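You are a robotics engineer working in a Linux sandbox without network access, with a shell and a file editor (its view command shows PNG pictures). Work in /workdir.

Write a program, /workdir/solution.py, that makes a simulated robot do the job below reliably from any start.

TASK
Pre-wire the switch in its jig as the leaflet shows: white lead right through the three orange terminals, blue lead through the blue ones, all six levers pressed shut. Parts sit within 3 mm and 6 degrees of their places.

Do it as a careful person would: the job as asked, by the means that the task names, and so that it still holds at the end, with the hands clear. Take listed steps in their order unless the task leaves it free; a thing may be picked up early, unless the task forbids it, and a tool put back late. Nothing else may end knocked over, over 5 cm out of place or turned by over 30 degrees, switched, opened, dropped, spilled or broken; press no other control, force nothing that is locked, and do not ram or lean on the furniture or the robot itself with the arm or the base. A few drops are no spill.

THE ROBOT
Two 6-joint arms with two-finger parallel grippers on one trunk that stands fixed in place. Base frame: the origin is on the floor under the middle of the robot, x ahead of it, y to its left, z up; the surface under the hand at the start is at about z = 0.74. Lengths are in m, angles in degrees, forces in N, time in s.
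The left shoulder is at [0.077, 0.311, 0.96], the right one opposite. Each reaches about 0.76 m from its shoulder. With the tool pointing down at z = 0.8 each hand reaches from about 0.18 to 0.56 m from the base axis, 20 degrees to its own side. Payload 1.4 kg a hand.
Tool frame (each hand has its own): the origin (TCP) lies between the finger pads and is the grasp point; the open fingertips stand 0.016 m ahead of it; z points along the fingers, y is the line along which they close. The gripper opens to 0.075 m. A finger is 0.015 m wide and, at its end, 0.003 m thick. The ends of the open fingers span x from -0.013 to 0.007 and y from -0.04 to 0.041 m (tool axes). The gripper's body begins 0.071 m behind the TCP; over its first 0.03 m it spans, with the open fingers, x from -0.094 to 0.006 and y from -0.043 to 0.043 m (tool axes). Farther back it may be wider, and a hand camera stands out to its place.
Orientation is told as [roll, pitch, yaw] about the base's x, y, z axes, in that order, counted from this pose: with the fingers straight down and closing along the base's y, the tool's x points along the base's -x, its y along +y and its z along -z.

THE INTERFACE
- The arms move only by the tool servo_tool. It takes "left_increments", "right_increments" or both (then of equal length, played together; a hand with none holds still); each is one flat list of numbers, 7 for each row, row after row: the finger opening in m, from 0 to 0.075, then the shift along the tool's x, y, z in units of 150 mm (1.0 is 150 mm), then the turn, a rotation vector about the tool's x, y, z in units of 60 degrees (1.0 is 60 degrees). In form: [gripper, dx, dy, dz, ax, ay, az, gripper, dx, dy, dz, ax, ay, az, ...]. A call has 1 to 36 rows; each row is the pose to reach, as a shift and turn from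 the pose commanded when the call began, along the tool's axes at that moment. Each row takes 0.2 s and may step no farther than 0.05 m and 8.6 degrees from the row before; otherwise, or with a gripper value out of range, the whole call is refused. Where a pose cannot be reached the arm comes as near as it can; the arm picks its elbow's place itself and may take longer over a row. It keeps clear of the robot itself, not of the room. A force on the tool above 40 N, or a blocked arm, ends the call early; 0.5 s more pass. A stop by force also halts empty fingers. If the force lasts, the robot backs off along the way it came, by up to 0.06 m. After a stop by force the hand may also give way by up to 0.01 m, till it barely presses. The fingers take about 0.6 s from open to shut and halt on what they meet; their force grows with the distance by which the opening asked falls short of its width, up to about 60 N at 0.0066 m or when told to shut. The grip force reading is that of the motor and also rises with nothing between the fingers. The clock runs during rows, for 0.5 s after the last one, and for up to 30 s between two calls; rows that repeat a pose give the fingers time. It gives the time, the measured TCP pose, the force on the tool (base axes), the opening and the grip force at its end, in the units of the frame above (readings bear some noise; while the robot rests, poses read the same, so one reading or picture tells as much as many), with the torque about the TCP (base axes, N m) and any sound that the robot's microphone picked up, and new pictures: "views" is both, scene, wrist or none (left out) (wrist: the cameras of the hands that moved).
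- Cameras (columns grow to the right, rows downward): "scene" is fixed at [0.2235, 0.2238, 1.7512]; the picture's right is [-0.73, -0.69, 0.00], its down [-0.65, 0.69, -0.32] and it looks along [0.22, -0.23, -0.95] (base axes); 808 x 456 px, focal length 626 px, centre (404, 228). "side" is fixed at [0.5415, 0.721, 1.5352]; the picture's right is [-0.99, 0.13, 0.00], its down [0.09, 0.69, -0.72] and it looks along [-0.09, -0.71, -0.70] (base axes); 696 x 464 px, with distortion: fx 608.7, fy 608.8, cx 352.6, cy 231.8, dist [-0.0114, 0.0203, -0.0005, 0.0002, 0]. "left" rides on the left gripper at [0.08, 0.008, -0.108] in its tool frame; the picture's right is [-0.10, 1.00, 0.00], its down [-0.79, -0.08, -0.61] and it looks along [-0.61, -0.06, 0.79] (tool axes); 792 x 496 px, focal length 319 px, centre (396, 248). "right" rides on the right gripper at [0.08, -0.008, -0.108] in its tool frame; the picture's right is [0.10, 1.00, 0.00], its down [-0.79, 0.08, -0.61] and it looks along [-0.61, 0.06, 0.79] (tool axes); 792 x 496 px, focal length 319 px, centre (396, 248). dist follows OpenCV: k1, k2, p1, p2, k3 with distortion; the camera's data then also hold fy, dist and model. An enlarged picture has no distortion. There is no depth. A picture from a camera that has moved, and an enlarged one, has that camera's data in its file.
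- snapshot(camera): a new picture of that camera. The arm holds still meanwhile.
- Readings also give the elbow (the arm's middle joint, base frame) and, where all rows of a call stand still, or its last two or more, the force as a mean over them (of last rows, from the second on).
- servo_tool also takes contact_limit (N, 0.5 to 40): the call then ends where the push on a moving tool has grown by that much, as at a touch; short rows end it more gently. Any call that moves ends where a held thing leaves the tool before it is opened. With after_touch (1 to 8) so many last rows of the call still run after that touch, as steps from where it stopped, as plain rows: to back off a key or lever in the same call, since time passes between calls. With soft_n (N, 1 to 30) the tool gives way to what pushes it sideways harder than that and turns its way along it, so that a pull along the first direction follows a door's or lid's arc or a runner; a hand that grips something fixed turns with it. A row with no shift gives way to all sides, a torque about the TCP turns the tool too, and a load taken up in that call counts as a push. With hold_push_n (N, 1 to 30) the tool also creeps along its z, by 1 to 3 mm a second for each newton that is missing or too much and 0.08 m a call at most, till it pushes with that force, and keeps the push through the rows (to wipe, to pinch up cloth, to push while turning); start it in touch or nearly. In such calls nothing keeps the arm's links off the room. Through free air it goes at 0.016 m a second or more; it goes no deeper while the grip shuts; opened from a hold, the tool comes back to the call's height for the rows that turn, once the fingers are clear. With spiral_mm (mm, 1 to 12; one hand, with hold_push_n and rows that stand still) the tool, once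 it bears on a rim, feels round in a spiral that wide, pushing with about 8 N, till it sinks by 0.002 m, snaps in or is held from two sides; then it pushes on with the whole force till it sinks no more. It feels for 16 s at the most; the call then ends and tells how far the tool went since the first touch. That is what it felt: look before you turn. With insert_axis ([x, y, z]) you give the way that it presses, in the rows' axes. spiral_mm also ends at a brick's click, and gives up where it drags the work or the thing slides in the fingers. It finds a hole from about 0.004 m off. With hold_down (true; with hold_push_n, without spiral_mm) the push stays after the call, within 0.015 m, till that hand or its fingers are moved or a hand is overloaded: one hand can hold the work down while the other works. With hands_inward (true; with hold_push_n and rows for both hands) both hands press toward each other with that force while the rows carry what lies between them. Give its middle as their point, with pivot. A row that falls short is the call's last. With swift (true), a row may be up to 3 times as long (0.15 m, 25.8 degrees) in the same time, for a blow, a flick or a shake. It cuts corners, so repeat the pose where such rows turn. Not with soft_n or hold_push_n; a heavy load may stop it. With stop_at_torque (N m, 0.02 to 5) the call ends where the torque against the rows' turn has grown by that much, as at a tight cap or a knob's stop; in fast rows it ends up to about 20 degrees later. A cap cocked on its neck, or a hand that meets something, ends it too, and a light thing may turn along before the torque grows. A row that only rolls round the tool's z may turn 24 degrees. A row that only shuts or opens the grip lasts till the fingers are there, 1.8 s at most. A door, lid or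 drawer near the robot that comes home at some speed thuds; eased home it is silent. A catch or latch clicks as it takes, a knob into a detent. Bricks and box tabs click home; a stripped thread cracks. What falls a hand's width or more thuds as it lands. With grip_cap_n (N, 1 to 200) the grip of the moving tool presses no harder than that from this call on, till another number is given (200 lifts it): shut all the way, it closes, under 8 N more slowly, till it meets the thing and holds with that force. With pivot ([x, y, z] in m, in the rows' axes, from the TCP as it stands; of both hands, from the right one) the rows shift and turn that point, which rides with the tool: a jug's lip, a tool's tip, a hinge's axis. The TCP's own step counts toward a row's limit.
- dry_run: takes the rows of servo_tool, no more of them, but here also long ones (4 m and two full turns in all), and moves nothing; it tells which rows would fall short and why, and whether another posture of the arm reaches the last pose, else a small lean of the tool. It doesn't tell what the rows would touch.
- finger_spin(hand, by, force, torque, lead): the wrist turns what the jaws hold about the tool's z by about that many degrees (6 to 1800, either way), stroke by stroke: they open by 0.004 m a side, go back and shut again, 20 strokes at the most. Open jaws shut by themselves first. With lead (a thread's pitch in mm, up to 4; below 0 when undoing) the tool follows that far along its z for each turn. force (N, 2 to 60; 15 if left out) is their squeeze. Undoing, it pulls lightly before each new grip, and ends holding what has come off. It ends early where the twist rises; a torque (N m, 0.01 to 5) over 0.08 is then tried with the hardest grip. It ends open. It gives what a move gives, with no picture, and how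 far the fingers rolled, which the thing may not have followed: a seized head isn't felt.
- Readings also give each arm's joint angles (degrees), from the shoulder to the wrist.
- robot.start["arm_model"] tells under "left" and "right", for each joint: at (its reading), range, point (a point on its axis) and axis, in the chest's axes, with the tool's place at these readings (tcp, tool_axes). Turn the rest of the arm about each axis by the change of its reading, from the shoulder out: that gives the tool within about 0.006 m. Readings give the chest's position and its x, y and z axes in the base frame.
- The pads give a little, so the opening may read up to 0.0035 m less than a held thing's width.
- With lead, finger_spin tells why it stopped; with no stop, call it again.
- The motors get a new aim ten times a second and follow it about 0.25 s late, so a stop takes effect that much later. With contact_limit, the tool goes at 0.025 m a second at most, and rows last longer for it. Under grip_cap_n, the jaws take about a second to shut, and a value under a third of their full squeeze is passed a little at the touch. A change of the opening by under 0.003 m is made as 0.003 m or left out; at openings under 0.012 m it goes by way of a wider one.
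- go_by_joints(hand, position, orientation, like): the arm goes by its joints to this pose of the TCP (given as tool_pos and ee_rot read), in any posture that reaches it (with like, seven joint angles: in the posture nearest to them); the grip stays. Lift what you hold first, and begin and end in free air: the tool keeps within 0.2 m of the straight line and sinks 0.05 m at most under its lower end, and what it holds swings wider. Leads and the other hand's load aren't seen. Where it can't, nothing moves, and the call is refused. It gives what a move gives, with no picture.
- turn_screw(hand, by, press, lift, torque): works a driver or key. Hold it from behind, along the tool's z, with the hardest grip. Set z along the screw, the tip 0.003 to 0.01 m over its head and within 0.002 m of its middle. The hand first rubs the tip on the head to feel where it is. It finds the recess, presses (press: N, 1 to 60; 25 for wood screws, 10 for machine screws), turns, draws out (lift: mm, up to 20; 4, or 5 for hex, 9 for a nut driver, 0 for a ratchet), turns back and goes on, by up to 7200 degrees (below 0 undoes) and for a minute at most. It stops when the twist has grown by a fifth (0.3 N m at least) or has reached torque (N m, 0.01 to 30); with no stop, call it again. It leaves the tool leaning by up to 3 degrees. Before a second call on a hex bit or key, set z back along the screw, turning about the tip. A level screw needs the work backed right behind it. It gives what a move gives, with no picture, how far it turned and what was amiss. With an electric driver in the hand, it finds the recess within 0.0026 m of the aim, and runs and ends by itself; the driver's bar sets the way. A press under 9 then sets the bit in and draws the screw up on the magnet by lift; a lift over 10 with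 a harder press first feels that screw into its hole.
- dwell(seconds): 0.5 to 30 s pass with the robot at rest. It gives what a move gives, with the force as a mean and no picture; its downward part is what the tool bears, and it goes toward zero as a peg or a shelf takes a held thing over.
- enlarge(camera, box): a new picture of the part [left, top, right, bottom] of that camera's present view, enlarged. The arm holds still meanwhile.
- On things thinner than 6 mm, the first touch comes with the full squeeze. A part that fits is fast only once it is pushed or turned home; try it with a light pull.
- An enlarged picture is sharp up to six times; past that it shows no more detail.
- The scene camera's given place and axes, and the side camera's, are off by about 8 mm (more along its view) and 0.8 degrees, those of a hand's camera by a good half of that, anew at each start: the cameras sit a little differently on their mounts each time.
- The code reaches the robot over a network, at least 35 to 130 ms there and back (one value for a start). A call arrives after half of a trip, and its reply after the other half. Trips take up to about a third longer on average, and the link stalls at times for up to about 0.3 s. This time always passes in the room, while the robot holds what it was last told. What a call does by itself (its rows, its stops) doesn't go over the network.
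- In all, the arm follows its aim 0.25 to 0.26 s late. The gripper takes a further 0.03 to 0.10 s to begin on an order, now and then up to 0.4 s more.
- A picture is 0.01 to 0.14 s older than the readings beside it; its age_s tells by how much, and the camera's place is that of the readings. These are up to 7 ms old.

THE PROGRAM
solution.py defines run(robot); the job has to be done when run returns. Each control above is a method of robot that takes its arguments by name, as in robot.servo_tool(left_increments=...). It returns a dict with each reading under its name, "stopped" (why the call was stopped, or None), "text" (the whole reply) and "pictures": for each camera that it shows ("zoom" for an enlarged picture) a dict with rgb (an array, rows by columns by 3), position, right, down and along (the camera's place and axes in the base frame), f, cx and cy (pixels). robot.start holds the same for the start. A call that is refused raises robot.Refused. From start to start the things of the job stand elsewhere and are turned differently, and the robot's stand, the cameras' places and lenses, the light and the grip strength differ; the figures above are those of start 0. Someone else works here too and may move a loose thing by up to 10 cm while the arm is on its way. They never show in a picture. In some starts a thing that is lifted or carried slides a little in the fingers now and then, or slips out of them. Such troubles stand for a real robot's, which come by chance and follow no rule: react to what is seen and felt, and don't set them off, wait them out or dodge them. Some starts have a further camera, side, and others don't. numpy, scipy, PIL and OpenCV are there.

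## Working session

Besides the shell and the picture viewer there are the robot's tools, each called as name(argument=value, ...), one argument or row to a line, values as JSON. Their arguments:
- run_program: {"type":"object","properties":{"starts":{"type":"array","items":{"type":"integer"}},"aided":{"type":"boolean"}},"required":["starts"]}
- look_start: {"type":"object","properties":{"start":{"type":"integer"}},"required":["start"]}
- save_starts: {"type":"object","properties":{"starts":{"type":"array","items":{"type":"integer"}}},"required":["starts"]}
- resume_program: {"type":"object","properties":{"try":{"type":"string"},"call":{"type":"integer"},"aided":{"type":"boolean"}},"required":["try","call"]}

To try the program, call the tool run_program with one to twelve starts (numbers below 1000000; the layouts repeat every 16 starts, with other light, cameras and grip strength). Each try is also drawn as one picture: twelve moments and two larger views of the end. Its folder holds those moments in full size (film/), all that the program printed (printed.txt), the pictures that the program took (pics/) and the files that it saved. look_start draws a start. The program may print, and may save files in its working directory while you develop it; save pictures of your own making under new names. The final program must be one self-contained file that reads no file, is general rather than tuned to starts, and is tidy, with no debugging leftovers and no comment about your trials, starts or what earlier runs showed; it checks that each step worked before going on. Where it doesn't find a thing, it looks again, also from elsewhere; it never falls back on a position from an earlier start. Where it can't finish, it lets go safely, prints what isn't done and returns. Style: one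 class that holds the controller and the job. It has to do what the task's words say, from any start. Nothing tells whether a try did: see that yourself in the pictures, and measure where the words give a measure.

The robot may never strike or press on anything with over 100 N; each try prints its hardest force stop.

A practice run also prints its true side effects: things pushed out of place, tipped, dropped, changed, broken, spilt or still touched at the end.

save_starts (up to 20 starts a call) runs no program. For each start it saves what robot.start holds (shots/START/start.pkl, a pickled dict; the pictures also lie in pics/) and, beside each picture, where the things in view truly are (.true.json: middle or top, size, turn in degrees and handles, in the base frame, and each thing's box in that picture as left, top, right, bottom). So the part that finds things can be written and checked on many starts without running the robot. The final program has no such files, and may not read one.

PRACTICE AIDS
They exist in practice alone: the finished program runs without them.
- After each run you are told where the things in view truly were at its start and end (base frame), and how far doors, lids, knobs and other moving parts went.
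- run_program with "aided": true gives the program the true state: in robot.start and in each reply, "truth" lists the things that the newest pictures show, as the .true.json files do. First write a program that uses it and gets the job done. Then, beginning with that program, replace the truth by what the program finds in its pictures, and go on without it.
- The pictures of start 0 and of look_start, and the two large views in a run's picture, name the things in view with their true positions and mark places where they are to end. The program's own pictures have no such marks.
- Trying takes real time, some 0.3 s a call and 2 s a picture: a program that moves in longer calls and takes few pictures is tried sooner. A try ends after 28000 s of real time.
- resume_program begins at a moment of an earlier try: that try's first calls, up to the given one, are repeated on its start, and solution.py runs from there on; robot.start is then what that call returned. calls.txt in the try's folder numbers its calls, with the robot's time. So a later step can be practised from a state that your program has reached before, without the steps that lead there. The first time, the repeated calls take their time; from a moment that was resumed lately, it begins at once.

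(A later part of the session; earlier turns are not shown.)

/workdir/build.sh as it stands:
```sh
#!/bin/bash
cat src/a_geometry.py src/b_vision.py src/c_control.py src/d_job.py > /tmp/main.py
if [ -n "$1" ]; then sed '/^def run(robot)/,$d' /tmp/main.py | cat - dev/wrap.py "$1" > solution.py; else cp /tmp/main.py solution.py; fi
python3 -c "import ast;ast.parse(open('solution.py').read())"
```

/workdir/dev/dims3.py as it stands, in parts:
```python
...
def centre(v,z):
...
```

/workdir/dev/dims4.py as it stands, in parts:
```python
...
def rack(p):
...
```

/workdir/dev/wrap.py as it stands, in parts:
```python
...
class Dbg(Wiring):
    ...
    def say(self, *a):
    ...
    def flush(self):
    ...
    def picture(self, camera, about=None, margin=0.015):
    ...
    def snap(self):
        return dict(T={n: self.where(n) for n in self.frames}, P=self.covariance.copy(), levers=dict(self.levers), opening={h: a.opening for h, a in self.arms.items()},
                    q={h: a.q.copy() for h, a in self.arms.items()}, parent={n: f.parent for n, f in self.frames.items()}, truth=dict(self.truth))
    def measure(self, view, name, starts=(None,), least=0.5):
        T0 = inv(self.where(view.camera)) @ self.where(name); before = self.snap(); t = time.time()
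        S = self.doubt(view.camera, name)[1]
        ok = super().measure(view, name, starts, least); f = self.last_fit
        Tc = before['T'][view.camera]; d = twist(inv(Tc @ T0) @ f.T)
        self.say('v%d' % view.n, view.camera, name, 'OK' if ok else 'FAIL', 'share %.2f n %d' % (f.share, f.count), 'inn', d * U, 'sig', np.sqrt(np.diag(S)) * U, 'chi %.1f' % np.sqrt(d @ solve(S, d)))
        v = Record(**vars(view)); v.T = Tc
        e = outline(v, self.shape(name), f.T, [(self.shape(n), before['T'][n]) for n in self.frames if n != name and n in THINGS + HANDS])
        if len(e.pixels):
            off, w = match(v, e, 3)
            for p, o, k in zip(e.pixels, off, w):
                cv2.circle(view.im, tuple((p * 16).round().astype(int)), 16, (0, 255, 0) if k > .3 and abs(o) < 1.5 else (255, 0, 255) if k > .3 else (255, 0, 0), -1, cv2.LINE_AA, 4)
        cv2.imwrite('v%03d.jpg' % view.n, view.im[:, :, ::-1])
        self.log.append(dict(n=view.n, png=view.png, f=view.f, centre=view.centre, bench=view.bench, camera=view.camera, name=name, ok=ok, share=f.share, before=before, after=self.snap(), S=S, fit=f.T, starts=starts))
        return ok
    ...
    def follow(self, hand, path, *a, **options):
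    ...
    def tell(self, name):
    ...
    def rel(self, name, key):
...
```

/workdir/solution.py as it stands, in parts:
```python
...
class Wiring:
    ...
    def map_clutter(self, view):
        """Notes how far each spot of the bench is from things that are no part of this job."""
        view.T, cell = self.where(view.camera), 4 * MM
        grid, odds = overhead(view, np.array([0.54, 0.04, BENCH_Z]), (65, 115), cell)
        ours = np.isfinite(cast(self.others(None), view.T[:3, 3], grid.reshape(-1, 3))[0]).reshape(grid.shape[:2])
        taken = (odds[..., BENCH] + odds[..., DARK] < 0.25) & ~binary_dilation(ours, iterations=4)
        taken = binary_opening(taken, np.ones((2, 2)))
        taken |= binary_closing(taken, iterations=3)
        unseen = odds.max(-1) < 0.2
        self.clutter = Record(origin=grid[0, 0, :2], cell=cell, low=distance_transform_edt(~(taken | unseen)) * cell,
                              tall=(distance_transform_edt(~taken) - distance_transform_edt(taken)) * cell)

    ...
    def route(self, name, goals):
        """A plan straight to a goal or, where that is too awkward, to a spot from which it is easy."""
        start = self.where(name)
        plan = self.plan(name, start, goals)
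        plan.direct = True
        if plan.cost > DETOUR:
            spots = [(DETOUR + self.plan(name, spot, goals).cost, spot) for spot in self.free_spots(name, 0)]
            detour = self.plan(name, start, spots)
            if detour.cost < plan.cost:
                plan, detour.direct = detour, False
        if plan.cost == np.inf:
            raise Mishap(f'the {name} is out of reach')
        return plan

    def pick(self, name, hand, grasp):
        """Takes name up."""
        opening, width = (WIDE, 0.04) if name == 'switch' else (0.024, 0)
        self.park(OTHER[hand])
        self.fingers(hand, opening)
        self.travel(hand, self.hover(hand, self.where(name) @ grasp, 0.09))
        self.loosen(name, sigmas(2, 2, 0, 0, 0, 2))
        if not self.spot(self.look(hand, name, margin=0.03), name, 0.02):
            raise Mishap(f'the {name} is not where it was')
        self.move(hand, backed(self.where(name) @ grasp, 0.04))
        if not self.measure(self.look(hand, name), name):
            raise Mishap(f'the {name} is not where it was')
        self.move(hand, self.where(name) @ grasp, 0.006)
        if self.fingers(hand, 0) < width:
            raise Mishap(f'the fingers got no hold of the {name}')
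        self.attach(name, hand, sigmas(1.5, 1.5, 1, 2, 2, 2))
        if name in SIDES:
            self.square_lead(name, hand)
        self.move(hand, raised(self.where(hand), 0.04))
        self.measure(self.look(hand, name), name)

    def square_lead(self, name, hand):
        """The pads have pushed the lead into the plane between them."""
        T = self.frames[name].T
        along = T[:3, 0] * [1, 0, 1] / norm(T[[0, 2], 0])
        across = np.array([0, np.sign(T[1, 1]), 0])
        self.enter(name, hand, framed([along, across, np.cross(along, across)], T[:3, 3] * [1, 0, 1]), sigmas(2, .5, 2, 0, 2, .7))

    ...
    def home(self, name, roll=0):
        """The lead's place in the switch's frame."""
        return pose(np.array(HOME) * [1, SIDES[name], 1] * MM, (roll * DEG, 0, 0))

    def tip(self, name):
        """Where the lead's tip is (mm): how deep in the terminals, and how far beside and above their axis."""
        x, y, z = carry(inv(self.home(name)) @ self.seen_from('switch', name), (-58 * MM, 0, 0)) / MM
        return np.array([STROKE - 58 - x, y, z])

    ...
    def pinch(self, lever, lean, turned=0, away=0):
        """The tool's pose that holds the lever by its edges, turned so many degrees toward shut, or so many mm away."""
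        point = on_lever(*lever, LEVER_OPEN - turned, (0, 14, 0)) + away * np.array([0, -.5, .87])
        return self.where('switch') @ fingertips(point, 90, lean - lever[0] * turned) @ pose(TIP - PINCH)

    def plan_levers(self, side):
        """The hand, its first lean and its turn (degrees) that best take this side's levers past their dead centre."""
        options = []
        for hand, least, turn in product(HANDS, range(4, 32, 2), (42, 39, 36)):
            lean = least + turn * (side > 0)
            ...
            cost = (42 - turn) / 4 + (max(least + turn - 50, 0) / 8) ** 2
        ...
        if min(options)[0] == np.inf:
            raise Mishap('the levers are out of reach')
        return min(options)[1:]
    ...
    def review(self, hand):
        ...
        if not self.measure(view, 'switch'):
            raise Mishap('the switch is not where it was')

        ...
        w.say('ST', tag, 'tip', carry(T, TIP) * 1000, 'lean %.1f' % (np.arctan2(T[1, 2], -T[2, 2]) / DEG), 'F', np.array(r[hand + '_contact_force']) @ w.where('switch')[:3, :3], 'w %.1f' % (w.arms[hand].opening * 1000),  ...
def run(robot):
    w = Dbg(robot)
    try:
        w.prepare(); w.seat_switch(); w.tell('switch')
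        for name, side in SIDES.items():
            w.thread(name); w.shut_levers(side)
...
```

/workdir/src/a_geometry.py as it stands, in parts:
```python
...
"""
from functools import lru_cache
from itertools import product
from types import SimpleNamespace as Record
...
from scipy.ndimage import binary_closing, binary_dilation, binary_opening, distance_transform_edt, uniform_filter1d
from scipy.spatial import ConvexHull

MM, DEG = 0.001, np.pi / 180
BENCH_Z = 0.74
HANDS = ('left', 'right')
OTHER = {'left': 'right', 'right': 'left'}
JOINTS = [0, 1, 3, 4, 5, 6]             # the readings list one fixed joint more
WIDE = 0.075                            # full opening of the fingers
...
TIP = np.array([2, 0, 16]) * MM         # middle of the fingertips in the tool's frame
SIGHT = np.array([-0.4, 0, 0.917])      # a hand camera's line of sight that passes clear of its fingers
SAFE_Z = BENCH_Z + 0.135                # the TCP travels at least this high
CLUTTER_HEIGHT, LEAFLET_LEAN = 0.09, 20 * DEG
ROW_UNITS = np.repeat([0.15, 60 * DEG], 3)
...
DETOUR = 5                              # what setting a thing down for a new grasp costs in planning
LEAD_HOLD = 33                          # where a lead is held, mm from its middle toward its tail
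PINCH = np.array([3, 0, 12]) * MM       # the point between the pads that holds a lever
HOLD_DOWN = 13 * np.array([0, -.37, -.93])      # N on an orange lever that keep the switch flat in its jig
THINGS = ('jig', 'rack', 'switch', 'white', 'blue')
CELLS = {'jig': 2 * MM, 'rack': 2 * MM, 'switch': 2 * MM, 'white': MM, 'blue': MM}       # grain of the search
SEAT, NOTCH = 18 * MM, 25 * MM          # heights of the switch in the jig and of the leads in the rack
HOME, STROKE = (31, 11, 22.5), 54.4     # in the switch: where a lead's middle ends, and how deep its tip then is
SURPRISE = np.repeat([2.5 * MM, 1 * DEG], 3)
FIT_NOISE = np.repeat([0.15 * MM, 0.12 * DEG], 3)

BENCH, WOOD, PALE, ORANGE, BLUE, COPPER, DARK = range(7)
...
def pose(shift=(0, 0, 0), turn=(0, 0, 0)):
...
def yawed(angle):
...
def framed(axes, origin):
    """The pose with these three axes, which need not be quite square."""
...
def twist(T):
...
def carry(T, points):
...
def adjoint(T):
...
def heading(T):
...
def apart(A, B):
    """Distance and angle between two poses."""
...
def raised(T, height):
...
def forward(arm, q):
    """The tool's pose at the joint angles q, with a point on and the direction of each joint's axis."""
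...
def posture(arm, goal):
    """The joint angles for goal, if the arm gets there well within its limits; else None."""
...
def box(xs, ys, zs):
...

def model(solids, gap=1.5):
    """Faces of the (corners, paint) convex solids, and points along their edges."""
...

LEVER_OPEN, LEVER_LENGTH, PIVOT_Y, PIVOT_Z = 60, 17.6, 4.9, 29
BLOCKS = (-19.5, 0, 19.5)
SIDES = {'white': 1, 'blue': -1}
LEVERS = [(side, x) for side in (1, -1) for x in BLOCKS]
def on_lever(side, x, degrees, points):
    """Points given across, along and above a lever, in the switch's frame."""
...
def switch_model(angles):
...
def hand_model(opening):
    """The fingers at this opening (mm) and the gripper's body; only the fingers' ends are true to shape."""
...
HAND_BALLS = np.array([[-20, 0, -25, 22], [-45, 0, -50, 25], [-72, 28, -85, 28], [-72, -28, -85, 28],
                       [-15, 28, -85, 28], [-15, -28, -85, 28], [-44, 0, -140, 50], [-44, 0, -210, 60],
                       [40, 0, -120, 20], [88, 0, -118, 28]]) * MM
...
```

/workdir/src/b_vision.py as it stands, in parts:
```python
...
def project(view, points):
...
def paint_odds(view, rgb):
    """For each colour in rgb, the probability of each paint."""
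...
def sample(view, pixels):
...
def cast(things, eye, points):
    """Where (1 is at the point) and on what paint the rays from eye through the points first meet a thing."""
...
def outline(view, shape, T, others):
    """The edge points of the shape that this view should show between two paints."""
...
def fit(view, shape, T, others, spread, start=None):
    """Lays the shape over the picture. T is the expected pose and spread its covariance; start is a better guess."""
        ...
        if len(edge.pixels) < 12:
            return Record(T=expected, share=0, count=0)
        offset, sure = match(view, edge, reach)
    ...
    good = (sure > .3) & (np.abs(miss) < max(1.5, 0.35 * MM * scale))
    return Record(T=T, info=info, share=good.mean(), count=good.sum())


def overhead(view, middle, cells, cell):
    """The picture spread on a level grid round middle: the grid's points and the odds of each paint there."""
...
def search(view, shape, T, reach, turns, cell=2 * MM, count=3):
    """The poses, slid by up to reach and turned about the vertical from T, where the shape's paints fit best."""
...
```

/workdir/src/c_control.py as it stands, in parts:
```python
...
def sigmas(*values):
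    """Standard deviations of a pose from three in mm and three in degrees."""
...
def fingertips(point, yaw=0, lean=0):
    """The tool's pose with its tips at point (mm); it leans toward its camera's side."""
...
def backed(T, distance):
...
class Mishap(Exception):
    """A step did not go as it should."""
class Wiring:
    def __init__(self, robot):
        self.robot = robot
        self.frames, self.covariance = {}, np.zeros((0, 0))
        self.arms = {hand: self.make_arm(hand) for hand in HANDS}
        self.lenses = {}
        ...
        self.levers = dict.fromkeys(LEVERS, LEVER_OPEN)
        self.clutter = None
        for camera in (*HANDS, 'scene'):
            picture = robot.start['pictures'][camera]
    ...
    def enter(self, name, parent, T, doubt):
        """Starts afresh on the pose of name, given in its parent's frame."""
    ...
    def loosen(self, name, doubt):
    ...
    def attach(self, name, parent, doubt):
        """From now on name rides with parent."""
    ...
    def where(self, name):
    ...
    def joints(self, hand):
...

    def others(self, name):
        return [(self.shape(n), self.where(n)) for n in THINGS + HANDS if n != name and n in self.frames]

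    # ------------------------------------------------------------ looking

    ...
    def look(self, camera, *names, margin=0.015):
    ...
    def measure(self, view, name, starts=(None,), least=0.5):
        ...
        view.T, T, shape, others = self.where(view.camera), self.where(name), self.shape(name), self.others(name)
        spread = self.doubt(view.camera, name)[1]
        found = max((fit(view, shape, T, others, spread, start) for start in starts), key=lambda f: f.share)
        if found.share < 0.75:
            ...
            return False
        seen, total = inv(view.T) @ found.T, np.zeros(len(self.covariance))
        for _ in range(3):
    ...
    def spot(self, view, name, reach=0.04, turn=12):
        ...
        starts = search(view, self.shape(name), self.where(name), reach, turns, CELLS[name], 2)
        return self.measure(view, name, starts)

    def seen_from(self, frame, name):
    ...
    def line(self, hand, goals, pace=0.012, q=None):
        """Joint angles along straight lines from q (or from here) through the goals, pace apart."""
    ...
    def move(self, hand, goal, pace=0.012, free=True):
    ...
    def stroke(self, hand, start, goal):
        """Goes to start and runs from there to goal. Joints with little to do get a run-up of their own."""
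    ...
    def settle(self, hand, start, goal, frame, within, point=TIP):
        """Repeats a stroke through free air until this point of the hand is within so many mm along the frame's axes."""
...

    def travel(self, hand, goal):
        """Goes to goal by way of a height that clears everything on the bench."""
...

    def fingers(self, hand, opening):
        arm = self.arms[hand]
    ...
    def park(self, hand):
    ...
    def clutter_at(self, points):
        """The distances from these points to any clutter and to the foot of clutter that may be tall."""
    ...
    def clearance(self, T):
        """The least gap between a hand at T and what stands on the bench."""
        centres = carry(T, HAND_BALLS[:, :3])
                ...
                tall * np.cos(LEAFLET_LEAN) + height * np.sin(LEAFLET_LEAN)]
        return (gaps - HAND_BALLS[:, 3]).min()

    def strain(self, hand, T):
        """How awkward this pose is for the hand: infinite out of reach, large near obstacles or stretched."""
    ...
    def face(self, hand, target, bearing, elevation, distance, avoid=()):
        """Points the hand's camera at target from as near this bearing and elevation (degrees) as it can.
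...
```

View /tmp/m.png

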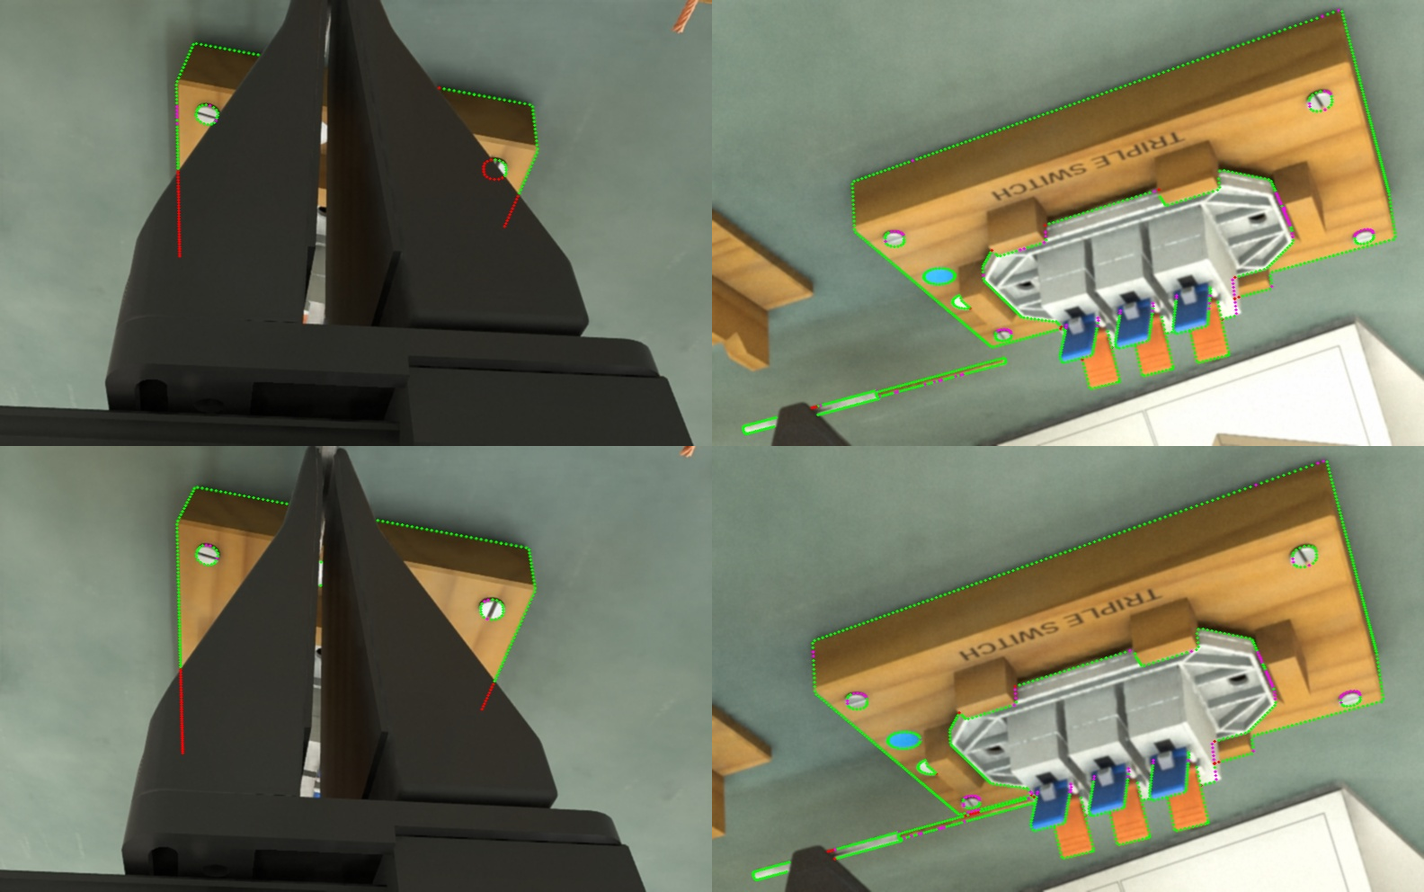

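```bash
cd /workdir && cp -r src src_v4 && python3 - <<'E'
def edit(p, *pairs):
    s = open(p).read()
    for a, b in pairs:
        assert s.count(a) == 1, (p, s.count(a), a)
        s = s.replace(a, b)
    open(p, 'w').write(s)
def between(p, a, b):
    s = open(p).read(); return s[s.index(a):s.index(b)]

edit('src/a_geometry.py',
("from functools import lru_cache\n", "from functools import lru_cache, partial\n"),
("from scipy.spatial import ConvexHull\n", "from scipy.spatial import ConvexHull\nfrom scipy.spatial.transform import Rotation\n"),
("SAFE_Z = BENCH_Z + 0.135                # the TCP travels at least this high\n",
 "LOW_Z, SAFE_Z = BENCH_Z + 0.075, BENCH_Z + 0.135    # the TCP travels this high: with a load over bare bench, and else\n"),
("THINGS = ('jig', 'rack', 'switch', 'white', 'blue')\n", "LOOSE = ('switch', 'white', 'blue')\nTHINGS = ('jig', 'rack', *LOOSE)\n"
 "JAWS = {'switch': (0.04, WIDE), 'white': (0.001, 0.016), 'blue': (0.001, 0.016)}     # least opening in a hold, opening before\n"),
("SEAT, NOTCH = 18 * MM, 25 * MM          # heights of the switch in the jig and of the leads in the rack\n",
 "SEAT, NOTCH = 18 * MM, 25 * MM          # heights of the switch in the jig and of the leads in the rack\n"
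 "REST = {'switch': 0, 'white': 1.6 * MM, 'blue': 1.6 * MM}       # their heights on the bare bench\n"),
("SURPRISE = np.repeat([2.5 * MM, 1 * DEG], 3)\n", "ENTERED, THROUGH = 7, 52                # depths (mm) at which a lead's tip is in the first terminal, and through the last\n"
 "AIMS = ((0, .3), (0, .8), (.7, .3), (-.7, .3), (0, -.3), (0, 1.3))      # mm beside and above a mouth's axis, in turn\n"),
("def model(solids, gap=1.5):", "def model(solids, gap=1.5):"),
("LEVER_OPEN, LEVER_LENGTH", '''def encloses(shape, points):
    return any((points @ faces[:, :3].T + faces[:, 3] < 0).all(1).any() for faces in shape.planes)


def collides(shape, T, others):
    return any(encloses(shape, carry(inv(T) @ P, other.points)) or encloses(other, carry(inv(P) @ T, shape.points))
               for other, P in others)


LEVER_OPEN, LEVER_LENGTH'''))

edit('src/b_vision.py',
("def overhead(view", '''def guess(view, shape, T, others, spread):
    """Of many poses drawn round T with this covariance, the one whose outline shows best."""
    edge, random = outline(view, shape, T, others), np.random.default_rng(0)
    some, scale = slice(None, None, len(edge.points) // 100 + 1), MM * view.f / norm(T[:3, 3] - view.T[:3, 3])
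    odds = cv2.GaussianBlur(paint_odds(view, view.rgb[::2, ::2]).astype(np.float32), (0, 0), max(scale / 3, .5))
    draws = np.zeros((1, 6))
    for shrink in (1, .4, .2, .1):
        draws = np.resize(draws[:30], (3000, 6)) + random.multivariate_normal(np.zeros(6), spread, 3000) * shrink
        points = edge.points[some] @ Rotation.from_rotvec(draws[:, 3:]).as_matrix().transpose(0, 2, 1) + draws[:, None, :3]
        pixels = project(view, carry(T, points)) + np.multiply.outer([-1, 2.5], edge.across[some] * scale)[:, None]
        column, row = np.moveaxis(np.clip(pixels / 2 + .5, 0, np.array(odds.shape[1::-1]) - 1).astype(int), -1, 0)
        inside, outside = odds[row, column, edge.inner[some]]
        draws = draws[np.argsort((outside - inside).sum(1) + .3 * (draws @ inv(spread) * draws).sum(1))]
    return T @ pose(*draws[0].reshape(2, 3))


def overhead(view'''))

p = 'src/c_control.py'
edit(p,
("        self.frames, self.covariance = {}, np.zeros((0, 0))\n", "        self.frames, self.covariance, self.known = {}, np.zeros((0, 0)), set()\n"),
(between(p, "    def others(self", "    # ------------------------------------------------------------ looking"),
'''    def things(self, but=None):
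        return [(self.shape(n), self.where(n)) for n in THINGS if n in self.known and n != but]

    def others(self, name):
        return self.things(name) + [(self.shape(hand), self.where(hand)) for hand in HANDS if hand != name]

    def load(self, hand):
        return next((name for name in LOOSE if name in self.known and self.frames[name].parent == hand), None)

    def slack(self, name):
        """The covariance of what may have happened to name unnoticed: a slide between the pads, or a shift."""
        frame = self.frames[name]
        if frame.parent in HANDS:
            spread = adjoint(inv(frame.T)) * sigmas(4, .2, 4, .3, 8, .3)
            return spread @ spread.T
        if frame.parent == 'switch':
            return np.diag(sigmas(5, .3, .3, 0, .5, .5) ** 2)
        return np.diag((sigmas(4, 4, 3, 6 * (name == 'switch'), 6, 6) if name in LOOSE else sigmas(3, 3, 3, 1, 1, 1)) ** 2)

'''),
(between(p, "        spread = self.doubt(view.camera, name)[1]\n        found", "        seen, total = inv"),
'''        spread, slack = self.doubt(view.camera, name)[1], self.slack(name)
        found = max((fit(view, shape, T, others, spread, start) for start in starts), key=lambda f: f.share)
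        if found.share < 0.7 and found.outlined:
            wider = fit(view, shape, T, others, spread + slack, guess(view, shape, T, others, spread + slack))
            found = wider if wider.share > max(found.share + 0.15, 0.5) else found
        self.last_fit = found
        if found.share < least or found.count < 20:
            return False
        miss, slot = twist(inv(T) @ found.T), self.frames[name].slot
        if name in LOOSE and miss @ solve(spread, miss) > 12:
            self.covariance[slot, slot] += slack
'''),
("def measure(self, view, name, starts=(None,), least=0.5):", "def measure(self, view, name, starts=(None,), least=0.35):"),
("        return self.measure(view, name, starts)\n", "        return self.measure(view, name, starts, 0.5)\n"),
(between(p, "    def travel(self", "    def fingers(self"),
'''    def path_over(self, hand, goal, height):
        """Joint angles that lead to goal by way of this height."""
        arm, here = self.arms[hand], self.where(hand)
        path = self.line(hand, [raised(here, height - here[2, 3])], 0.02) if here[2, 3] < height else [self.joints(hand)]
        end = posture(arm, goal)
        if end is None:
            raise Mishap(f'the {hand} hand cannot reach where it has to go')
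        above = posture(arm, raised(goal, height - goal[2, 3])) if goal[2, 3] < height else None
        for q in (end,) if above is None else (above, end):
            distance, angle = apart(forward(arm, path[-1])[0], forward(arm, q)[0])
            path += list(np.linspace(path[-1], q, int(max(distance / 0.025, angle / (6 * DEG))) + 2)[1:])
        return path

    def travel(self, hand, goal):
        """Goes to goal over everything on the bench; a load is kept low where the way is free."""
        name, path = self.load(hand), self.path_over(hand, goal, LOW_Z)
        if name is None or not all(self.passes(name, forward(self.arms[hand], q)[0]) for q in path):
            path = self.path_over(hand, goal, SAFE_Z)
        self.follow(hand, path, False)

'''),
("        return (gaps - HAND_BALLS[:, 3]).min()\n", '''        if 'rack' in self.known:
            gaps.append(centres[:, 1] - min(self.where('rack')[1, 3] - 0.22, -0.41))
        return (gaps - HAND_BALLS[:, 3]).min()

    def passes(self, name, T):
        """Whether a hand at T and the thing in it keep clear of all else."""
        shape, P = self.shape(name), raised(T @ self.frames[name].T, -0.008)
        return (self.clearance(T) > 0.01 and self.clutter_at(carry(P, shape.points))[0].min() > 0.015
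                and not collides(shape, P, self.things(name)))
'''),
('"""The least gap between a hand at T and what stands on the bench."""', '"""The least gap between a hand at T and the bench, the clutter on it or the wall beyond the rack."""'),
)
edit('src/b_vision.py',
("            return Record(T=expected, share=0, count=0)", "            return Record(T=expected, share=0, count=0, outlined=False)"),
("share=good.mean(), count=good.sum())", "share=good.mean(), count=good.sum(), outlined=True)"))
E
cat > src/d_job.py <<'E'

    # ------------------------------------------------------------ finding the things

    def identify(self, view, name, near, reach, height=None):
        """Finds name, turned any way, within reach of the point near: level at this height, or lying anyhow."""
        view.T, shape, others = self.where(view.camera), self.shape(name), self.others(name)
        rise, tilt = (15, 10) if height is None else (.7, .7 if name in SIDES else .2)
        doubt = sigmas(30, 30, rise, 0 if name in SIDES else tilt, tilt, 10)
        level = pose((*near[:2], BENCH_Z + (SEAT if height is None else height)))
        starts = search(view, shape, level, reach, np.arange(0, 360, 4) * DEG, CELLS[name], 2 + 2 * (height is None))
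        spread = np.diag(doubt ** 2 + sigmas(0, 0, 8, 2, 2, 0) ** 2)
        fits = [(fit(view, shape, T, others, spread, T), T) for T in starts + [T @ yawed(np.pi) for T in starts]]
        found, T = max(fits, key=lambda pair: pair[0].share)
        if found.share > 0.5:
            self.enter(name, None, T, doubt)
            if self.measure(view, name, [found.T], 0.5):
                self.known.add(name)
        return name in self.known

    def find(self, name, near):
        """Looks for name round the point near, then all over the bench: with the scene camera, then from the hands."""
        self.known.discard(name)
        grid = sorted(product((0.36, 0.52), np.arange(-0.36, 0.37, 0.18)), key=lambda spot: norm(spot - near[:2]))
        for camera in ('scene', *HANDS):
            for spot in [np.r_[spot, BENCH_Z] for spot in (near[:2], *grid)]:
                if camera in HANDS and not self.face(camera, spot, self.bearing(camera, spot), 60, 0.3):
                    continue
                view = self.picture(camera, [spot], 0.17)
                if self.identify(view, name, spot, 0.11, None if name in LOOSE else 0) and self.confirm(name):
                    return
                self.known.discard(name)
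            if camera in HANDS:
                self.park(camera)
        raise Mishap(f'the {name} is nowhere to be seen')

    def confirm(self, name):
        """Looks at name aslant from a hand, which also tells how high and how level it lies."""
        middle = self.where(name)[:3, 3]
        for elevation, hand in product((40, 60), HANDS if middle[1] > 0 else HANDS[::-1]):
            bearing = self.bearing(hand, middle)
            if name in SIDES:
                bearing += np.clip((heading(self.where(name)) / DEG - bearing) % 180 - 90, -50, 50)
            self.park(OTHER[hand])
            if self.face(hand, middle, bearing, elevation, 0.24):
                seen = self.measure(self.look(hand, name, margin=0.04), name, least=0.5)
                self.park(hand)
                if seen:
                    return True
        return False

    def map_clutter(self):
        """Notes how far each spot of the bench is from things that are no part of this job."""
        view, cell = self.picture('scene'), 4 * MM
        grid, odds = overhead(view, np.array([0.54, 0.04, BENCH_Z]), (65, 115), cell)
        ours = np.isfinite(cast(self.others(None), view.T[:3, 3], grid.reshape(-1, 3))[0]).reshape(grid.shape[:2])
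        taken = (odds[..., BENCH] + odds[..., DARK] < 0.25) & ~binary_dilation(ours, iterations=4)
        taken = binary_opening(taken, np.ones((2, 2)))
        taken |= binary_closing(taken, iterations=3)
        unseen = odds.max(-1) < 0.2
        self.clutter = Record(origin=grid[0, 0, :2], cell=cell, low=distance_transform_edt(~(taken | unseen)) * cell,
                              tall=(distance_transform_edt(~taken) - distance_transform_edt(taken)) * cell)

    def survey(self):
        """Finds the things where they should lie at first, and learns how the cameras and arms really stand."""
        for hand in HANDS:
            self.fingers(hand, WIDE)
            self.measure(self.look(hand, hand, margin=0.012), hand)
        view = self.picture('scene')
        for name in ('jig', 'rack', 'switch'):
            for T in search(view, self.shape(name), pose(MIDDLE), (0.2, 0.42), np.arange(0, 360, 10) * DEG):
                if name not in self.known:
                    self.identify(self.picture('scene', carry(T, self.shape(name).points), 0.03), name, T[:3, 3], 0.025, 0)
        for name in ('jig', 'rack'):
            if name not in self.known:
                self.map_clutter()
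                self.find(name, MIDDLE)
        view = self.look('scene', 'rack', margin=0.03)
        for name in SIDES:
            self.identify(view, name, self.where('rack')[:3, 3], 0.035, NOTCH)
        for hand in HANDS:
            jig = self.where('jig')[:3, 3]
            if self.face(hand, jig, self.bearing(hand, jig), 55, 0.28):
                self.spot(self.look(hand, 'jig', margin=0.05), 'jig', 0.05)
                self.park(hand)
        self.surveyed = True

    def take_stock(self):
        """Empties and parks the hands and makes sure of where each thing is."""
        self.clear_hands()
        if not self.surveyed:
            self.survey()
        else:
            self.known -= {name for name in LOOSE if name in self.known
                           and not self.measure(self.look('scene', name, margin=0.03), name, least=0.5)}
        for name in LOOSE:
            if name not in self.known:
                if self.clutter is None:
                    self.map_clutter()
                self.find(name, self.where(name if name in self.frames else 'rack' if name in SIDES else 'jig')[:3, 3])
        self.map_clutter()

    # ------------------------------------------------------------ picking and placing

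    def grasps(self, name, final):
        """(cost, the tool's pose in the thing's frame) for each way to hold it; final ones serve for the job itself."""
        if name == 'switch':
            return [(lean / 20 + (yaw % 180) / 300, fingertips((0, 0, 13), yaw, lean))
                    for yaw in (0, 90, 180, 270) for lean in (0, 15, 30)]
        ways = product((33, 43), [180], [0]) if final else product((33, 45, 18, 3, -20), (0, 180), (0, 20))
        return [(abs(hold - 33) / 20 + lean / 10 + abs(roll) / 8, pose(turn=(roll * DEG, 0, 0)) @ fingertips((hold, 0, -4), yaw, lean))
                for hold, yaw, lean in ways for roll in (0, -15, 15)]

    def effort(self, hand, name, T):
        """How awkward it is to open or shut the fingers on name with the hand at T; infinite if it cannot be done."""
        cost = self.strain(hand, T)
        if cost == np.inf or posture(self.arms[hand], raised(T, 0.05)) is None:
            return np.inf
        openings = np.linspace(*JAWS[name], 3) / MM
        return cost + 20 * any(collides(hand_model(round(gap)), backed(T, 0.004), self.things(name)) for gap in openings)

    def destination(self, hand, name, grasp, goals, limit=np.inf):
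        """The cost and the easiest of the (cost, pose) goals for name held so, if one is under the limit."""
        best = (limit, None)
        for extra, goal in goals:
            if extra < best[0]:
                best = min(best, (extra + self.effort(hand, name, goal @ grasp), goal), key=lambda option: option[0])
        return best

    def plan(self, name, start, goals, final):
        """The easiest hand and grasp to take name from start to one of the goals."""
        best = Record(cost=np.inf, goals=goals, final=final)
        for (cost, grasp), hand in product(sorted(self.grasps(name, final), key=lambda option: option[0]), HANDS):
            cost += self.effort(hand, name, start @ grasp) if cost < best.cost else 0
            if cost < best.cost:
                extra, goal = self.destination(hand, name, grasp, goals, best.cost - cost)
                if goal is not None:
                    best.cost, best.hand, best.grasp = cost + extra, hand, grasp
        return best

    def laybys(self, name, goals):
        """(cost, pose) of places on the bare bench in front of the jig from which name can be brought to a goal."""
        taken = np.vstack([carry(T, shape.points) for shape, T in self.things(name)])
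        spots = np.array([(x, y, BENCH_Z + REST[name]) for x in (0.36, 0.32) for y in np.arange(-0.2, 0.21, 0.04)])
        room = np.minimum(norm(spots[:, None, :2] - taken[:, :2], axis=2).min(1), self.clutter_at(spots)[0])
        chosen = spots[np.argsort(np.abs(spots[:, 1]) - spots[:, 0] - 10 * np.minimum(room, 0.075))[:2]]
        poses = [pose(spot) @ yawed(yaw * DEG) for spot in chosen for yaw in range(0, 360, 45)]
        return sorted([(DETOUR + self.plan(name, T, goals, True).cost, T) for T in poses], key=lambda option: option[0])

    def route(self, name):
        """A plan straight to the thing's place or, where that is too awkward, to a spot from which it is easy."""
        start, goals = self.where(name), self.places(name)
        plan = self.plan(name, start, goals, True)
        if plan.cost > DETOUR and self.frames[name].parent != 'switch':
            plan = min(plan, self.plan(name, start, self.laybys(name, goals), False), key=lambda option: option.cost)
        if plan.cost == np.inf:
            raise Mishap(f'the {name} is out of reach')
        return plan

    def choose(self, name, hand, goals):
        """The easiest of the goals for name as it now lies in the hand."""
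        goal = self.destination(hand, name, inv(self.frames[name].T), goals)[1]
        if goal is None:
            raise Mishap(f'the {name} lies badly in the fingers')
        return goal

    def pick(self, name, hand, grasp):
        """Shuts the fingers on name, after two looks at it on the way down."""
        self.park(OTHER[hand])
        self.fingers(hand, JAWS[name][1])
        hovers = [backed(self.where(name) @ grasp, distance) for distance in (0.09, 0.07, 0.055, 0.04)]
        self.travel(hand, next((T for T in hovers if posture(self.arms[hand], T) is not None), raised(self.where(name) @ grasp, 0.05)))
        self.loosen(name, sigmas(4, 0, 0, 0, 0, 0) if self.frames[name].parent == 'switch' else sigmas(4, 4, 0, 0, 0, 4))
        if self.spot(self.look(hand, name, margin=0.03), name, 0.02):
            self.move(hand, backed(self.where(name) @ grasp, 0.04))
            if self.measure(self.look(hand, name), name, least=0.5):
                self.move(hand, self.where(name) @ grasp, 0.006)
                if apart(self.where(hand), self.where(name) @ grasp)[0] > 0.009 or self.fingers(hand, 0) < JAWS[name][0]:
                    raise Mishap(f'the fingers got no hold of the {name}')
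                self.attach(name, hand, sigmas(1.5, 1.5, 1, 2, 2, 2))
                if name in SIDES:
                    self.square_lead(name, hand)
                return
        raise Mishap(f'the {name} is not where it was')

    def square_lead(self, name, hand):
        """The pads have pushed the lead into the plane between them."""
        T = self.frames[name].T
        along = T[:3, 0] * [1, 0, 1] / norm(T[[0, 2], 0])
        across = np.array([0, np.sign(T[1, 1]), 0])
        self.enter(name, hand, framed([along, across, np.cross(along, across)], T[:3, 3] * [1, 0, 1]), sigmas(2, .5, 2, 0, 2, .7))

    def lift(self, name, hand):
        self.move(hand, raised(self.where(hand), 0.04))
        if self.arms[hand].opening < JAWS[name][0]:
            raise Mishap(f'the {name} has slipped out')
        if name == 'switch':
            self.measure(self.look(hand, name), name)

    def put(self, name, hand, goals):
        """Sets name down at the easiest of the goals and lets go."""
        goal = inv(self.where('jig')) @ self.choose(name, hand, goals)

        def over(height):
            return raised(self.where('jig') @ goal, height) @ inv(self.frames[name].T)

        self.travel(hand, over(0.04))
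        if name == 'switch':
            for height in (0.04, 0.018):
                self.move(hand, over(height), 0.005)
                view = self.look(hand, name, 'jig')
                self.measure(view, 'jig')
                self.loosen(name, sigmas(1, 1, 1, 2, 2, 2))
                self.measure(view, name)
            self.settle(hand, over(0.04), over(0.018), 'jig', (1.3, 1.3, 4))
        self.move(hand, over(-0.003), 0.005, False)
        self.attach(name, 'jig', sigmas(1, 1, 1, 1, 1, 1))
        if name in SIDES:
            self.enter(name, 'jig', goal, sigmas(5, 5, .7, 0, .7, 5))
        self.fingers(hand, JAWS[name][1])
        self.move(hand, backed(self.where(hand), 0.07))
        view = self.look(hand, name, 'jig')
        self.measure(view, 'jig')
        if not self.measure(view, name, least=0.5):
            raise Mishap(f'the {name} is not where it was put')

    def release(self, name, hand):
        """Lets go of a lead that is far enough in the terminals to stay there."""
        self.attach(name, 'switch', sigmas(1, .5, .5, 0, 1, 1))
        self.move(hand, self.where(hand), free=False)
        self.fingers(hand, 0.014)
        self.move(hand, backed(self.where(hand), 0.04))

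    def clear_hands(self):
        """Puts down what a hand still holds, and parks both."""
        for hand in sorted(HANDS, key=lambda hand: self.load(hand) is not None):
            name = self.load(hand)
            if name and self.fingers(hand, 0) < JAWS[name][0]:
                self.attach(name, None, np.zeros(6))
                self.known.discard(name)
            elif name in SIDES and self.inside(name, 25):
                self.release(name, hand)
            elif name:
                if name in SIDES and self.inside(name, -3):
                    self.move(hand, self.where(name) @ pose((0.035, 0, 0)) @ inv(self.frames[name].T), 0.005, False)
                self.put(name, hand, self.laybys(name, self.places(name)))
            if self.arms[hand].grip == 0:
                self.fingers(hand, np.clip(self.arms[hand].opening + 0.005, 0.015, WIDE))
            self.park(hand)

    # ------------------------------------------------------------ the switch and the leads

    def home(self, name, roll=0):
        """The lead's place in the switch's frame."""
        return pose(np.array(HOME) * [1, SIDES[name], 1] * MM, (roll * DEG, 0, 0))

    def places(self, name):
        """(cost, pose) of the ways in which name may end."""
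        if name == 'switch':
            return [(0, self.where('jig') @ pose((0, 0, SEAT)))]
        return [(roll / 15, self.where('switch') @ self.home(name, roll)) for roll in (0, 10, 20, 30)]

    def seated(self):
        miss = twist(pose((0, 0, -SEAT)) @ self.seen_from('jig', 'switch'))
        return (np.abs(miss) < sigmas(5, 5, 3, 4, 4, 9)).all()

    def tip(self, name):
        """Where the lead's tip is (mm): how deep in the terminals, and how far beside and above their axis."""
        x, y, z = carry(inv(self.home(name)) @ self.seen_from('switch', name), (-58 * MM, 0, 0)) / MM
        return np.array([STROKE - 58 - x, y, z])

    def inside(self, name, depth):
        return depth < self.tip(name)[0] < STROKE + 8 and norm(self.tip(name)[1:]) < 4

    def threaded(self, name):
        clamped = not all(self.levers[SIDES[name], x] for x in BLOCKS)
        return self.frames[name].parent == 'switch' and self.inside(name, THROUGH - 5 * clamped)

    def seat_switch(self):
        plan = self.route('switch')
        self.pick('switch', plan.hand, plan.grasp)
        self.lift('switch', plan.hand)
        self.put('switch', plan.hand, self.places('switch') if plan.final else plan.goals)

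    def feeding(self, name, home, depth, beside=0, above=0):
        """The hand's pose with the tip of its lead this deep in the terminals and this far off their axis (mm)."""
        return self.where('switch') @ pose(np.array([STROKE - depth, beside, above]) * MM) @ home @ inv(self.frames[name].T)

    def watch(self, name, hand, home, placed=True):
        """Measures the hand against the jig with its own camera, and the lead from the side with the other's."""
        self.measure(self.look(hand, 'jig'), 'jig')
        mouth, bearing = carry(self.where('switch'), home[:3, 3]), heading(self.where('switch')) / DEG
        sweep = self.line(hand, [self.feeding(name, home, depth) for depth in (-30, STROKE + 20)], 0.03)
        for turn, elevation in [(None, None)] * placed + [(70, 25), (60, 45), (100, 35)]:
            if turn is None or self.face(OTHER[hand], mouth, bearing + turn, elevation, 0.3, sweep):
                view = self.look(OTHER[hand], 'jig', name, margin=0.005 if placed else 0.015)
                if all([self.measure(view, thing) for thing in ('jig', 'switch', name)]):
                    return
        raise Mishap(f'the {name} lead cannot be seen in the hand')

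    def line_up(self, name, hand, home, aim):
        """Brings the lead's tip before the first mouth."""
        for attempt in range(6):
            self.stroke(hand, self.feeding(name, home, -26, *aim), self.feeding(name, home, -2.5, *aim))
            self.watch(name, hand, home)
            if norm(self.tip(name)[1:] - aim) < 0.9 + 0.2 * attempt:
                return
        raise Mishap(f'the {name} lead does not come in line')

    def feed(self, name, hand, home, aim):
        """Pushes the lead on, terminal by terminal. Where it catches, draws it back a little and returns False."""
        for depth in (12, 30, 46, 62):
            if depth > self.tip(name)[0] + 4:
                self.move(hand, self.feeding(name, home, depth, *aim), 0.005, False)
                self.loosen(name, sigmas(1, .5, .5, 0, 1, 1))
                self.loosen('switch', sigmas(1, .3, .3, .3, .3, .3))
                self.watch(name, hand, home)
                if not self.inside(name, min(depth - 5, THROUGH + 1)):
                    self.move(hand, self.feeding(name, home, self.tip(name)[0] - 11, *aim), 0.005, False)
                    return False
        return True

    def thread(self, name):
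        if not all(self.levers[SIDES[name], x] for x in BLOCKS):
            raise Mishap(f'a shut lever bars the way of the {name} lead')
        begun, plan = self.frames[name].parent == 'switch', self.route(name)
        hand = plan.hand
        self.pick(name, hand, plan.grasp)
        if not begun:
            self.lift(name, hand)
        if not plan.final:
            return self.put(name, hand, plan.goals)
        home = inv(self.where('switch')) @ self.choose(name, hand, self.places(name))
        if not begun:
            self.travel(hand, self.feeding(name, home, -30, above=22))
        self.watch(name, hand, home, placed=False)
        if self.effort(hand, name, self.feeding(name, home, STROKE)) > 15:
            raise Mishap(f'the {name} lead lies badly in the fingers')
        for aim in AIMS:
            if not self.inside(name, ENTERED):
                self.line_up(name, hand, home, aim)
            if self.feed(name, hand, home, aim):
                self.release(name, hand)
                view = self.look(OTHER[hand], 'jig', name, margin=0.005)
                for thing in ('jig', 'switch', name):
                    self.measure(view, thing)
                return
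        raise Mishap(f'the {name} lead keeps catching')

    # ------------------------------------------------------------ the levers

    def pinch(self, lever, lean, turned=0, away=0):
        """The tool's pose that holds the lever by its edges, turned so many degrees toward shut, or so many mm away."""
        point = on_lever(*lever, LEVER_OPEN - turned, (0, 14.7, 0)) + away * np.array([0, -.5, .87])
        return self.where('switch') @ fingertips(point, 90, lean - lever[0] * turned) @ pose(TIP - PINCH)

    def plan_levers(self, side):
        """The hand, its first lean and its turn (degrees) that best take this side's levers past their dead centre."""
        options = []
        for hand, least, turn in product(HANDS, range(4, 32, 2), (40, 38, 36)):
            lean = least + turn * (side > 0)
            poses = [self.pinch((side, x), lean, turned) for x in BLOCKS[::2] for turned in (0, turn)]
            cost = (40 - turn) / 3 + (max(least + turn - 50, 0) / 8) ** 2
            options.append((cost + max(self.strain(hand, T) for T in poses), hand, lean, turn))
        if min(options)[0] == np.inf:
            raise Mishap('the levers are out of reach')
        return min(options)[1:]

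    def read_levers(self, view):
        """Notes of each lever whether the view shows it open or shut, where it tells."""
        eye, T, others = view.T[:3, 3], self.where('switch'), self.others('switch')
        for lever in LEVERS:
            blade, paint = box((-3, 0, 3), np.arange(8, 17), [0]), ORANGE if lever[0] > 0 else BLUE
            points = carry(T, np.vstack([on_lever(*lever, angle, blade) for angle in (0, LEVER_OPEN)]) * MM)
            shapes = [switch_model(tuple({**self.levers, lever: angle}.values())) for angle in (0, LEVER_OPEN)]
            if_shut, if_open = (cast([(shape, T), *others], eye, points)[1] == paint for shape in shapes)
            shown = paint_odds(view, sample(view, project(view, points)[None])[0])[:, paint]
            votes = ((2 * shown - 1) * np.where(if_shut, 1, -1))[if_shut != if_open]
            self.say('LEVER', lever, '%d:%.2f' % (len(votes), votes.mean() if len(votes) else 0))
            if len(votes) > 5 and abs(votes.mean()) > 0.2:
                self.levers[lever] = 0 if votes.mean() > 0 else LEVER_OPEN

    def review(self, hand):
        """Looks at the switch in its jig, at its levers and at the leads in it."""
        view = self.look(hand, 'jig', margin=0.02)
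        self.measure(view, 'jig')
        self.loosen('switch', sigmas(1, 1, .2, .2, .2, 1))
        if not self.measure(view, 'switch', least=0.5):
            raise Mishap('the switch is not where it was')
        self.read_levers(view)
        for name in SIDES:
            if self.frames[name].parent == 'switch':
                self.loosen(name, sigmas(1, 0, 0, 0, 0, 0))
                if not self.measure(view, name):
                    raise Mishap(f'the {name} lead is not where it was')

    def press(self, hand, lever, lean, turn):
        """Pinches the lever and, bearing down on it, turns it past its dead centre, from where it snaps shut."""
        def line_up():
            self.settle(hand, self.pinch(lever, lean, away=35), self.pinch(lever, lean, away=13), 'switch', (1, 2, 2))

        line_up()
        view = self.look(hand, 'jig')
        self.measure(view, 'jig')
        self.measure(view, 'switch')
        line_up()
        self.move(hand, self.pinch(lever, lean), 0.004, False)
        if apart(self.where(hand), self.pinch(lever, lean))[0] < 0.004 and 0.008 < self.fingers(hand, 0) < 0.012:
            error = inv(self.pinch(lever, lean)) @ self.where(hand)
            arc = self.line(hand, [self.pinch(lever, lean, turned) @ error for turned in np.linspace(0, turn, 21)])
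            shares = [.25, .5, .75] + [1] * (len(arc) + 3) + [.7, .4, .1, .04, .04]
            force = self.where('switch')[:3, :3] @ (HOLD_DOWN * [1, lever[0], 1])
            self.push(hand, arc[:1] * 5 + arc + arc[-1:] * 6, np.outer(shares, force))
            self.levers[lever] = 0
        else:
            turn = 0
        self.fingers(hand, 0.015)
        self.move(hand, self.pinch(lever, lean, turn, 35), free=False)

    def shut_levers(self, name):
        side = SIDES[name]
        hand, lean, turn = self.plan_levers(side)
        self.park(OTHER[hand])
        self.fingers(hand, 0.015)
        vantage = self.pinch((side, 0), lean - turn * (side > 0) + 6, away=50)
        self.travel(hand, vantage)
        self.review(hand)
        for _ in range(5):
            remaining = [(side, x) for x in BLOCKS if self.levers[side, x]]
            if not (remaining and self.seated() and self.threaded(name)):
                return
            self.press(hand, remaining[-1], lean, turn)
            self.move(hand, vantage)
            self.review(hand)

    # ------------------------------------------------------------ the whole job

    def undone(self):
        """(words, action) for each step of the leaflet that is not done, in their order."""
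        steps = [] if 'switch' in self.known and self.seated() else [('seat the switch in the jig', self.seat_switch)]
        for name, side in SIDES.items():
            if not (self.known >= {'switch', name} and self.threaded(name)):
                steps.append((f'thread the {name} lead', partial(self.thread, name)))
            if any(self.levers[side, x] for x in BLOCKS):
                steps.append((f'shut the levers on the {name} lead', partial(self.shut_levers, name)))
        return steps

    def attempt(self, action):
        try:
            action()
        except (Mishap, self.robot.Refused) as mishap:
            print('Mishap:', mishap)
            return False
        return True

    def work(self):
        """Goes through the leaflet; after a mishap it takes stock and goes on from what it finds."""
        sure = False
        for _ in range(ROUNDS):
            if not sure:
                sure = self.attempt(self.take_stock)
            elif self.undone():
                sure = self.attempt(self.undone()[0][1])
        if not self.attempt(self.clear_hands):
            for hand in HANDS:
                self.attempt(partial(self.fingers, hand, WIDE))
                self.attempt(partial(self.park, hand))
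        for words, _ in self.undone():
            print('Not done:', words)


def run(robot):
    Wiring(robot).work()
E
python3 - <<'E'
def edit(p, *pairs):
    s = open(p).read()
    for a, b in pairs:
        assert s.count(a) == 1, (p, s.count(a), a)
        s = s.replace(a, b)
    open(p, 'w').write(s)
edit('/workdir/src/a_geometry.py', ("BENCH_Z = 0.74\n", "BENCH_Z = 0.74\nMIDDLE = np.array([0.46, 0, BENCH_Z])   # of the bench's part that the hands reach\nROUNDS = 24                             # steps and recoveries before the job is given up\n"),
 ("LEAD_HOLD = 33                          # where a lead is held, mm from its middle toward its tail\n", ""))
edit('/workdir/src/c_control.py', ("        self.clutter = None\n", "        self.clutter, self.surveyed = None, False\n"))
s = open('/workdir/dev/wrap.py').read()
s = s[:s.index("    aims = ")].replace("least=0.5", "least=0.35")
s = s.replace("if n != name and n in THINGS + HANDS]", "if n != name and (n in self.known or n in HANDS)]").replace("truth=dict(self.truth))", "truth=dict(self.truth), known=set(self.known))")
s += '''    def attempt(self, action):
        f = getattr(action, 'func', action); self.say('STEP', f.__name__, getattr(action, 'args', ''))
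        def logged():
            try: action()
            except (Mishap, self.robot.Refused) as e: self.say('MISHAP', e); raise
        return super().attempt(logged)
    def watch(self, name, *a, **k):
        super().watch(name, *a, **k); self.say('TIP', self.tip(name), *(self.rel(name, name + ' bridge lead') if self.truth else ()))
    def feed(self, name, hand, home, aim):
        before = self.tip(name); ok = super().feed(name, hand, home, aim); self.say('FEED', ok, aim, 'from', before, 'to', self.tip(name)); return ok
    def route(self, name):
        t = time.time(); p = super().route(name); self.say('ROUTE', name, p.hand, 'final' if p.final else 'detour', '%.1f' % p.cost, 'took %.1f' % (time.time() - t)); return p
    def plan_levers(self, side):
        p = super().plan_levers(side); self.say('PLAN', p); return p
    def find(self, name, near):
        self.say('FIND', name, near); super().find(name, near)
        if name in LOOSE: self.tell(name)
    def press(self, hand, lever, *a):
        self.say('PRESS', lever); super().press(hand, lever, *a)
    def push(self, hand, *a):
        self.say('DOWN', twist(inv(self.where('switch')) @ self.where(hand) @ pose(TIP))[:3] * 1000, 'w %.1f' % (self.arms[hand].opening * 1000)); super().push(hand, *a)
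        if self.truth:
            self.look(hand, 'switch'); s = self.truth['lever-terminal switch']
            self.say('ST', [round(k['now']) for n, k in sorted(self.truth.items()) if 'terminal lever' in n], s['centre'], 'tilt', s['tilt'])
'''
open('/workdir/dev/wrap.py', 'w').write(s)
open('/workdir/dev/full.py', 'w').write('''def run(robot):
    w = Dbg(robot)
    try: w.work()
    finally: w.flush()
''')
E
./build.sh dev/full.py && python3 -m pyflakes solution.py 2>&1 | head; cat dev/off.py | head -30
```

```text
python3.13: No module named pyflakes
import pickle,sys,subprocess
src=''.join(open('/workdir/src/'+f).read() for f in ('a_geometry.py','b_vision.py','c_control.py'))
exec(src)
np.set_printoptions(precision=2,suppress=True,linewidth=200)
U = np.repeat([1000, 1 / DEG], 3)
SH={'jig': jig_model(), 'rack': rack_model(), 'white': lead_model(PALE), 'blue': lead_model(BLUE)}
def load(run): return pickle.load(open(run+'/views.pkl','rb'))
def shp(e,n):
    s=e['before']
    return hand_model(round(s['opening'][n]/MM,1)) if n in HANDS else switch_model(tuple(s['levers'].values())) if n=='switch' else SH[n]
def mkview(e,key='before'):
    rgb=cv2.imdecode(e['png'],1)[:,:,::-1]
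    return Record(camera=e['camera'],T=e[key]['T'][e['camera']],bench=e['bench'],f=e['f'],centre=e['centre'],rgb=cv2.GaussianBlur(rgb.astype(np.float32),(0,0),.8),raw=rgb)
def oth(e,key='before'): return [(shp(e,n),T) for n,T in e[key]['T'].items() if n!=e['name'] and n in THINGS+HANDS]
def draw(v,shape,T,others,im=None):
    im=v.raw.copy() if im is None else im
    e=outline(v,shape,T,others)
    if len(e.pixels):
        off,w=match(v,e,3)
        for p,o,k in zip(e.pixels,off,w):
            cv2.circle(im, tuple((p * 16).round().astype(int)), 16, (0, 255, 0) if k > .3 and abs(o) < 1.5 else (255, 0, 255) if k > .3 else (255, 0, 0), -1, cv2.LINE_AA, 4)
    return im
```

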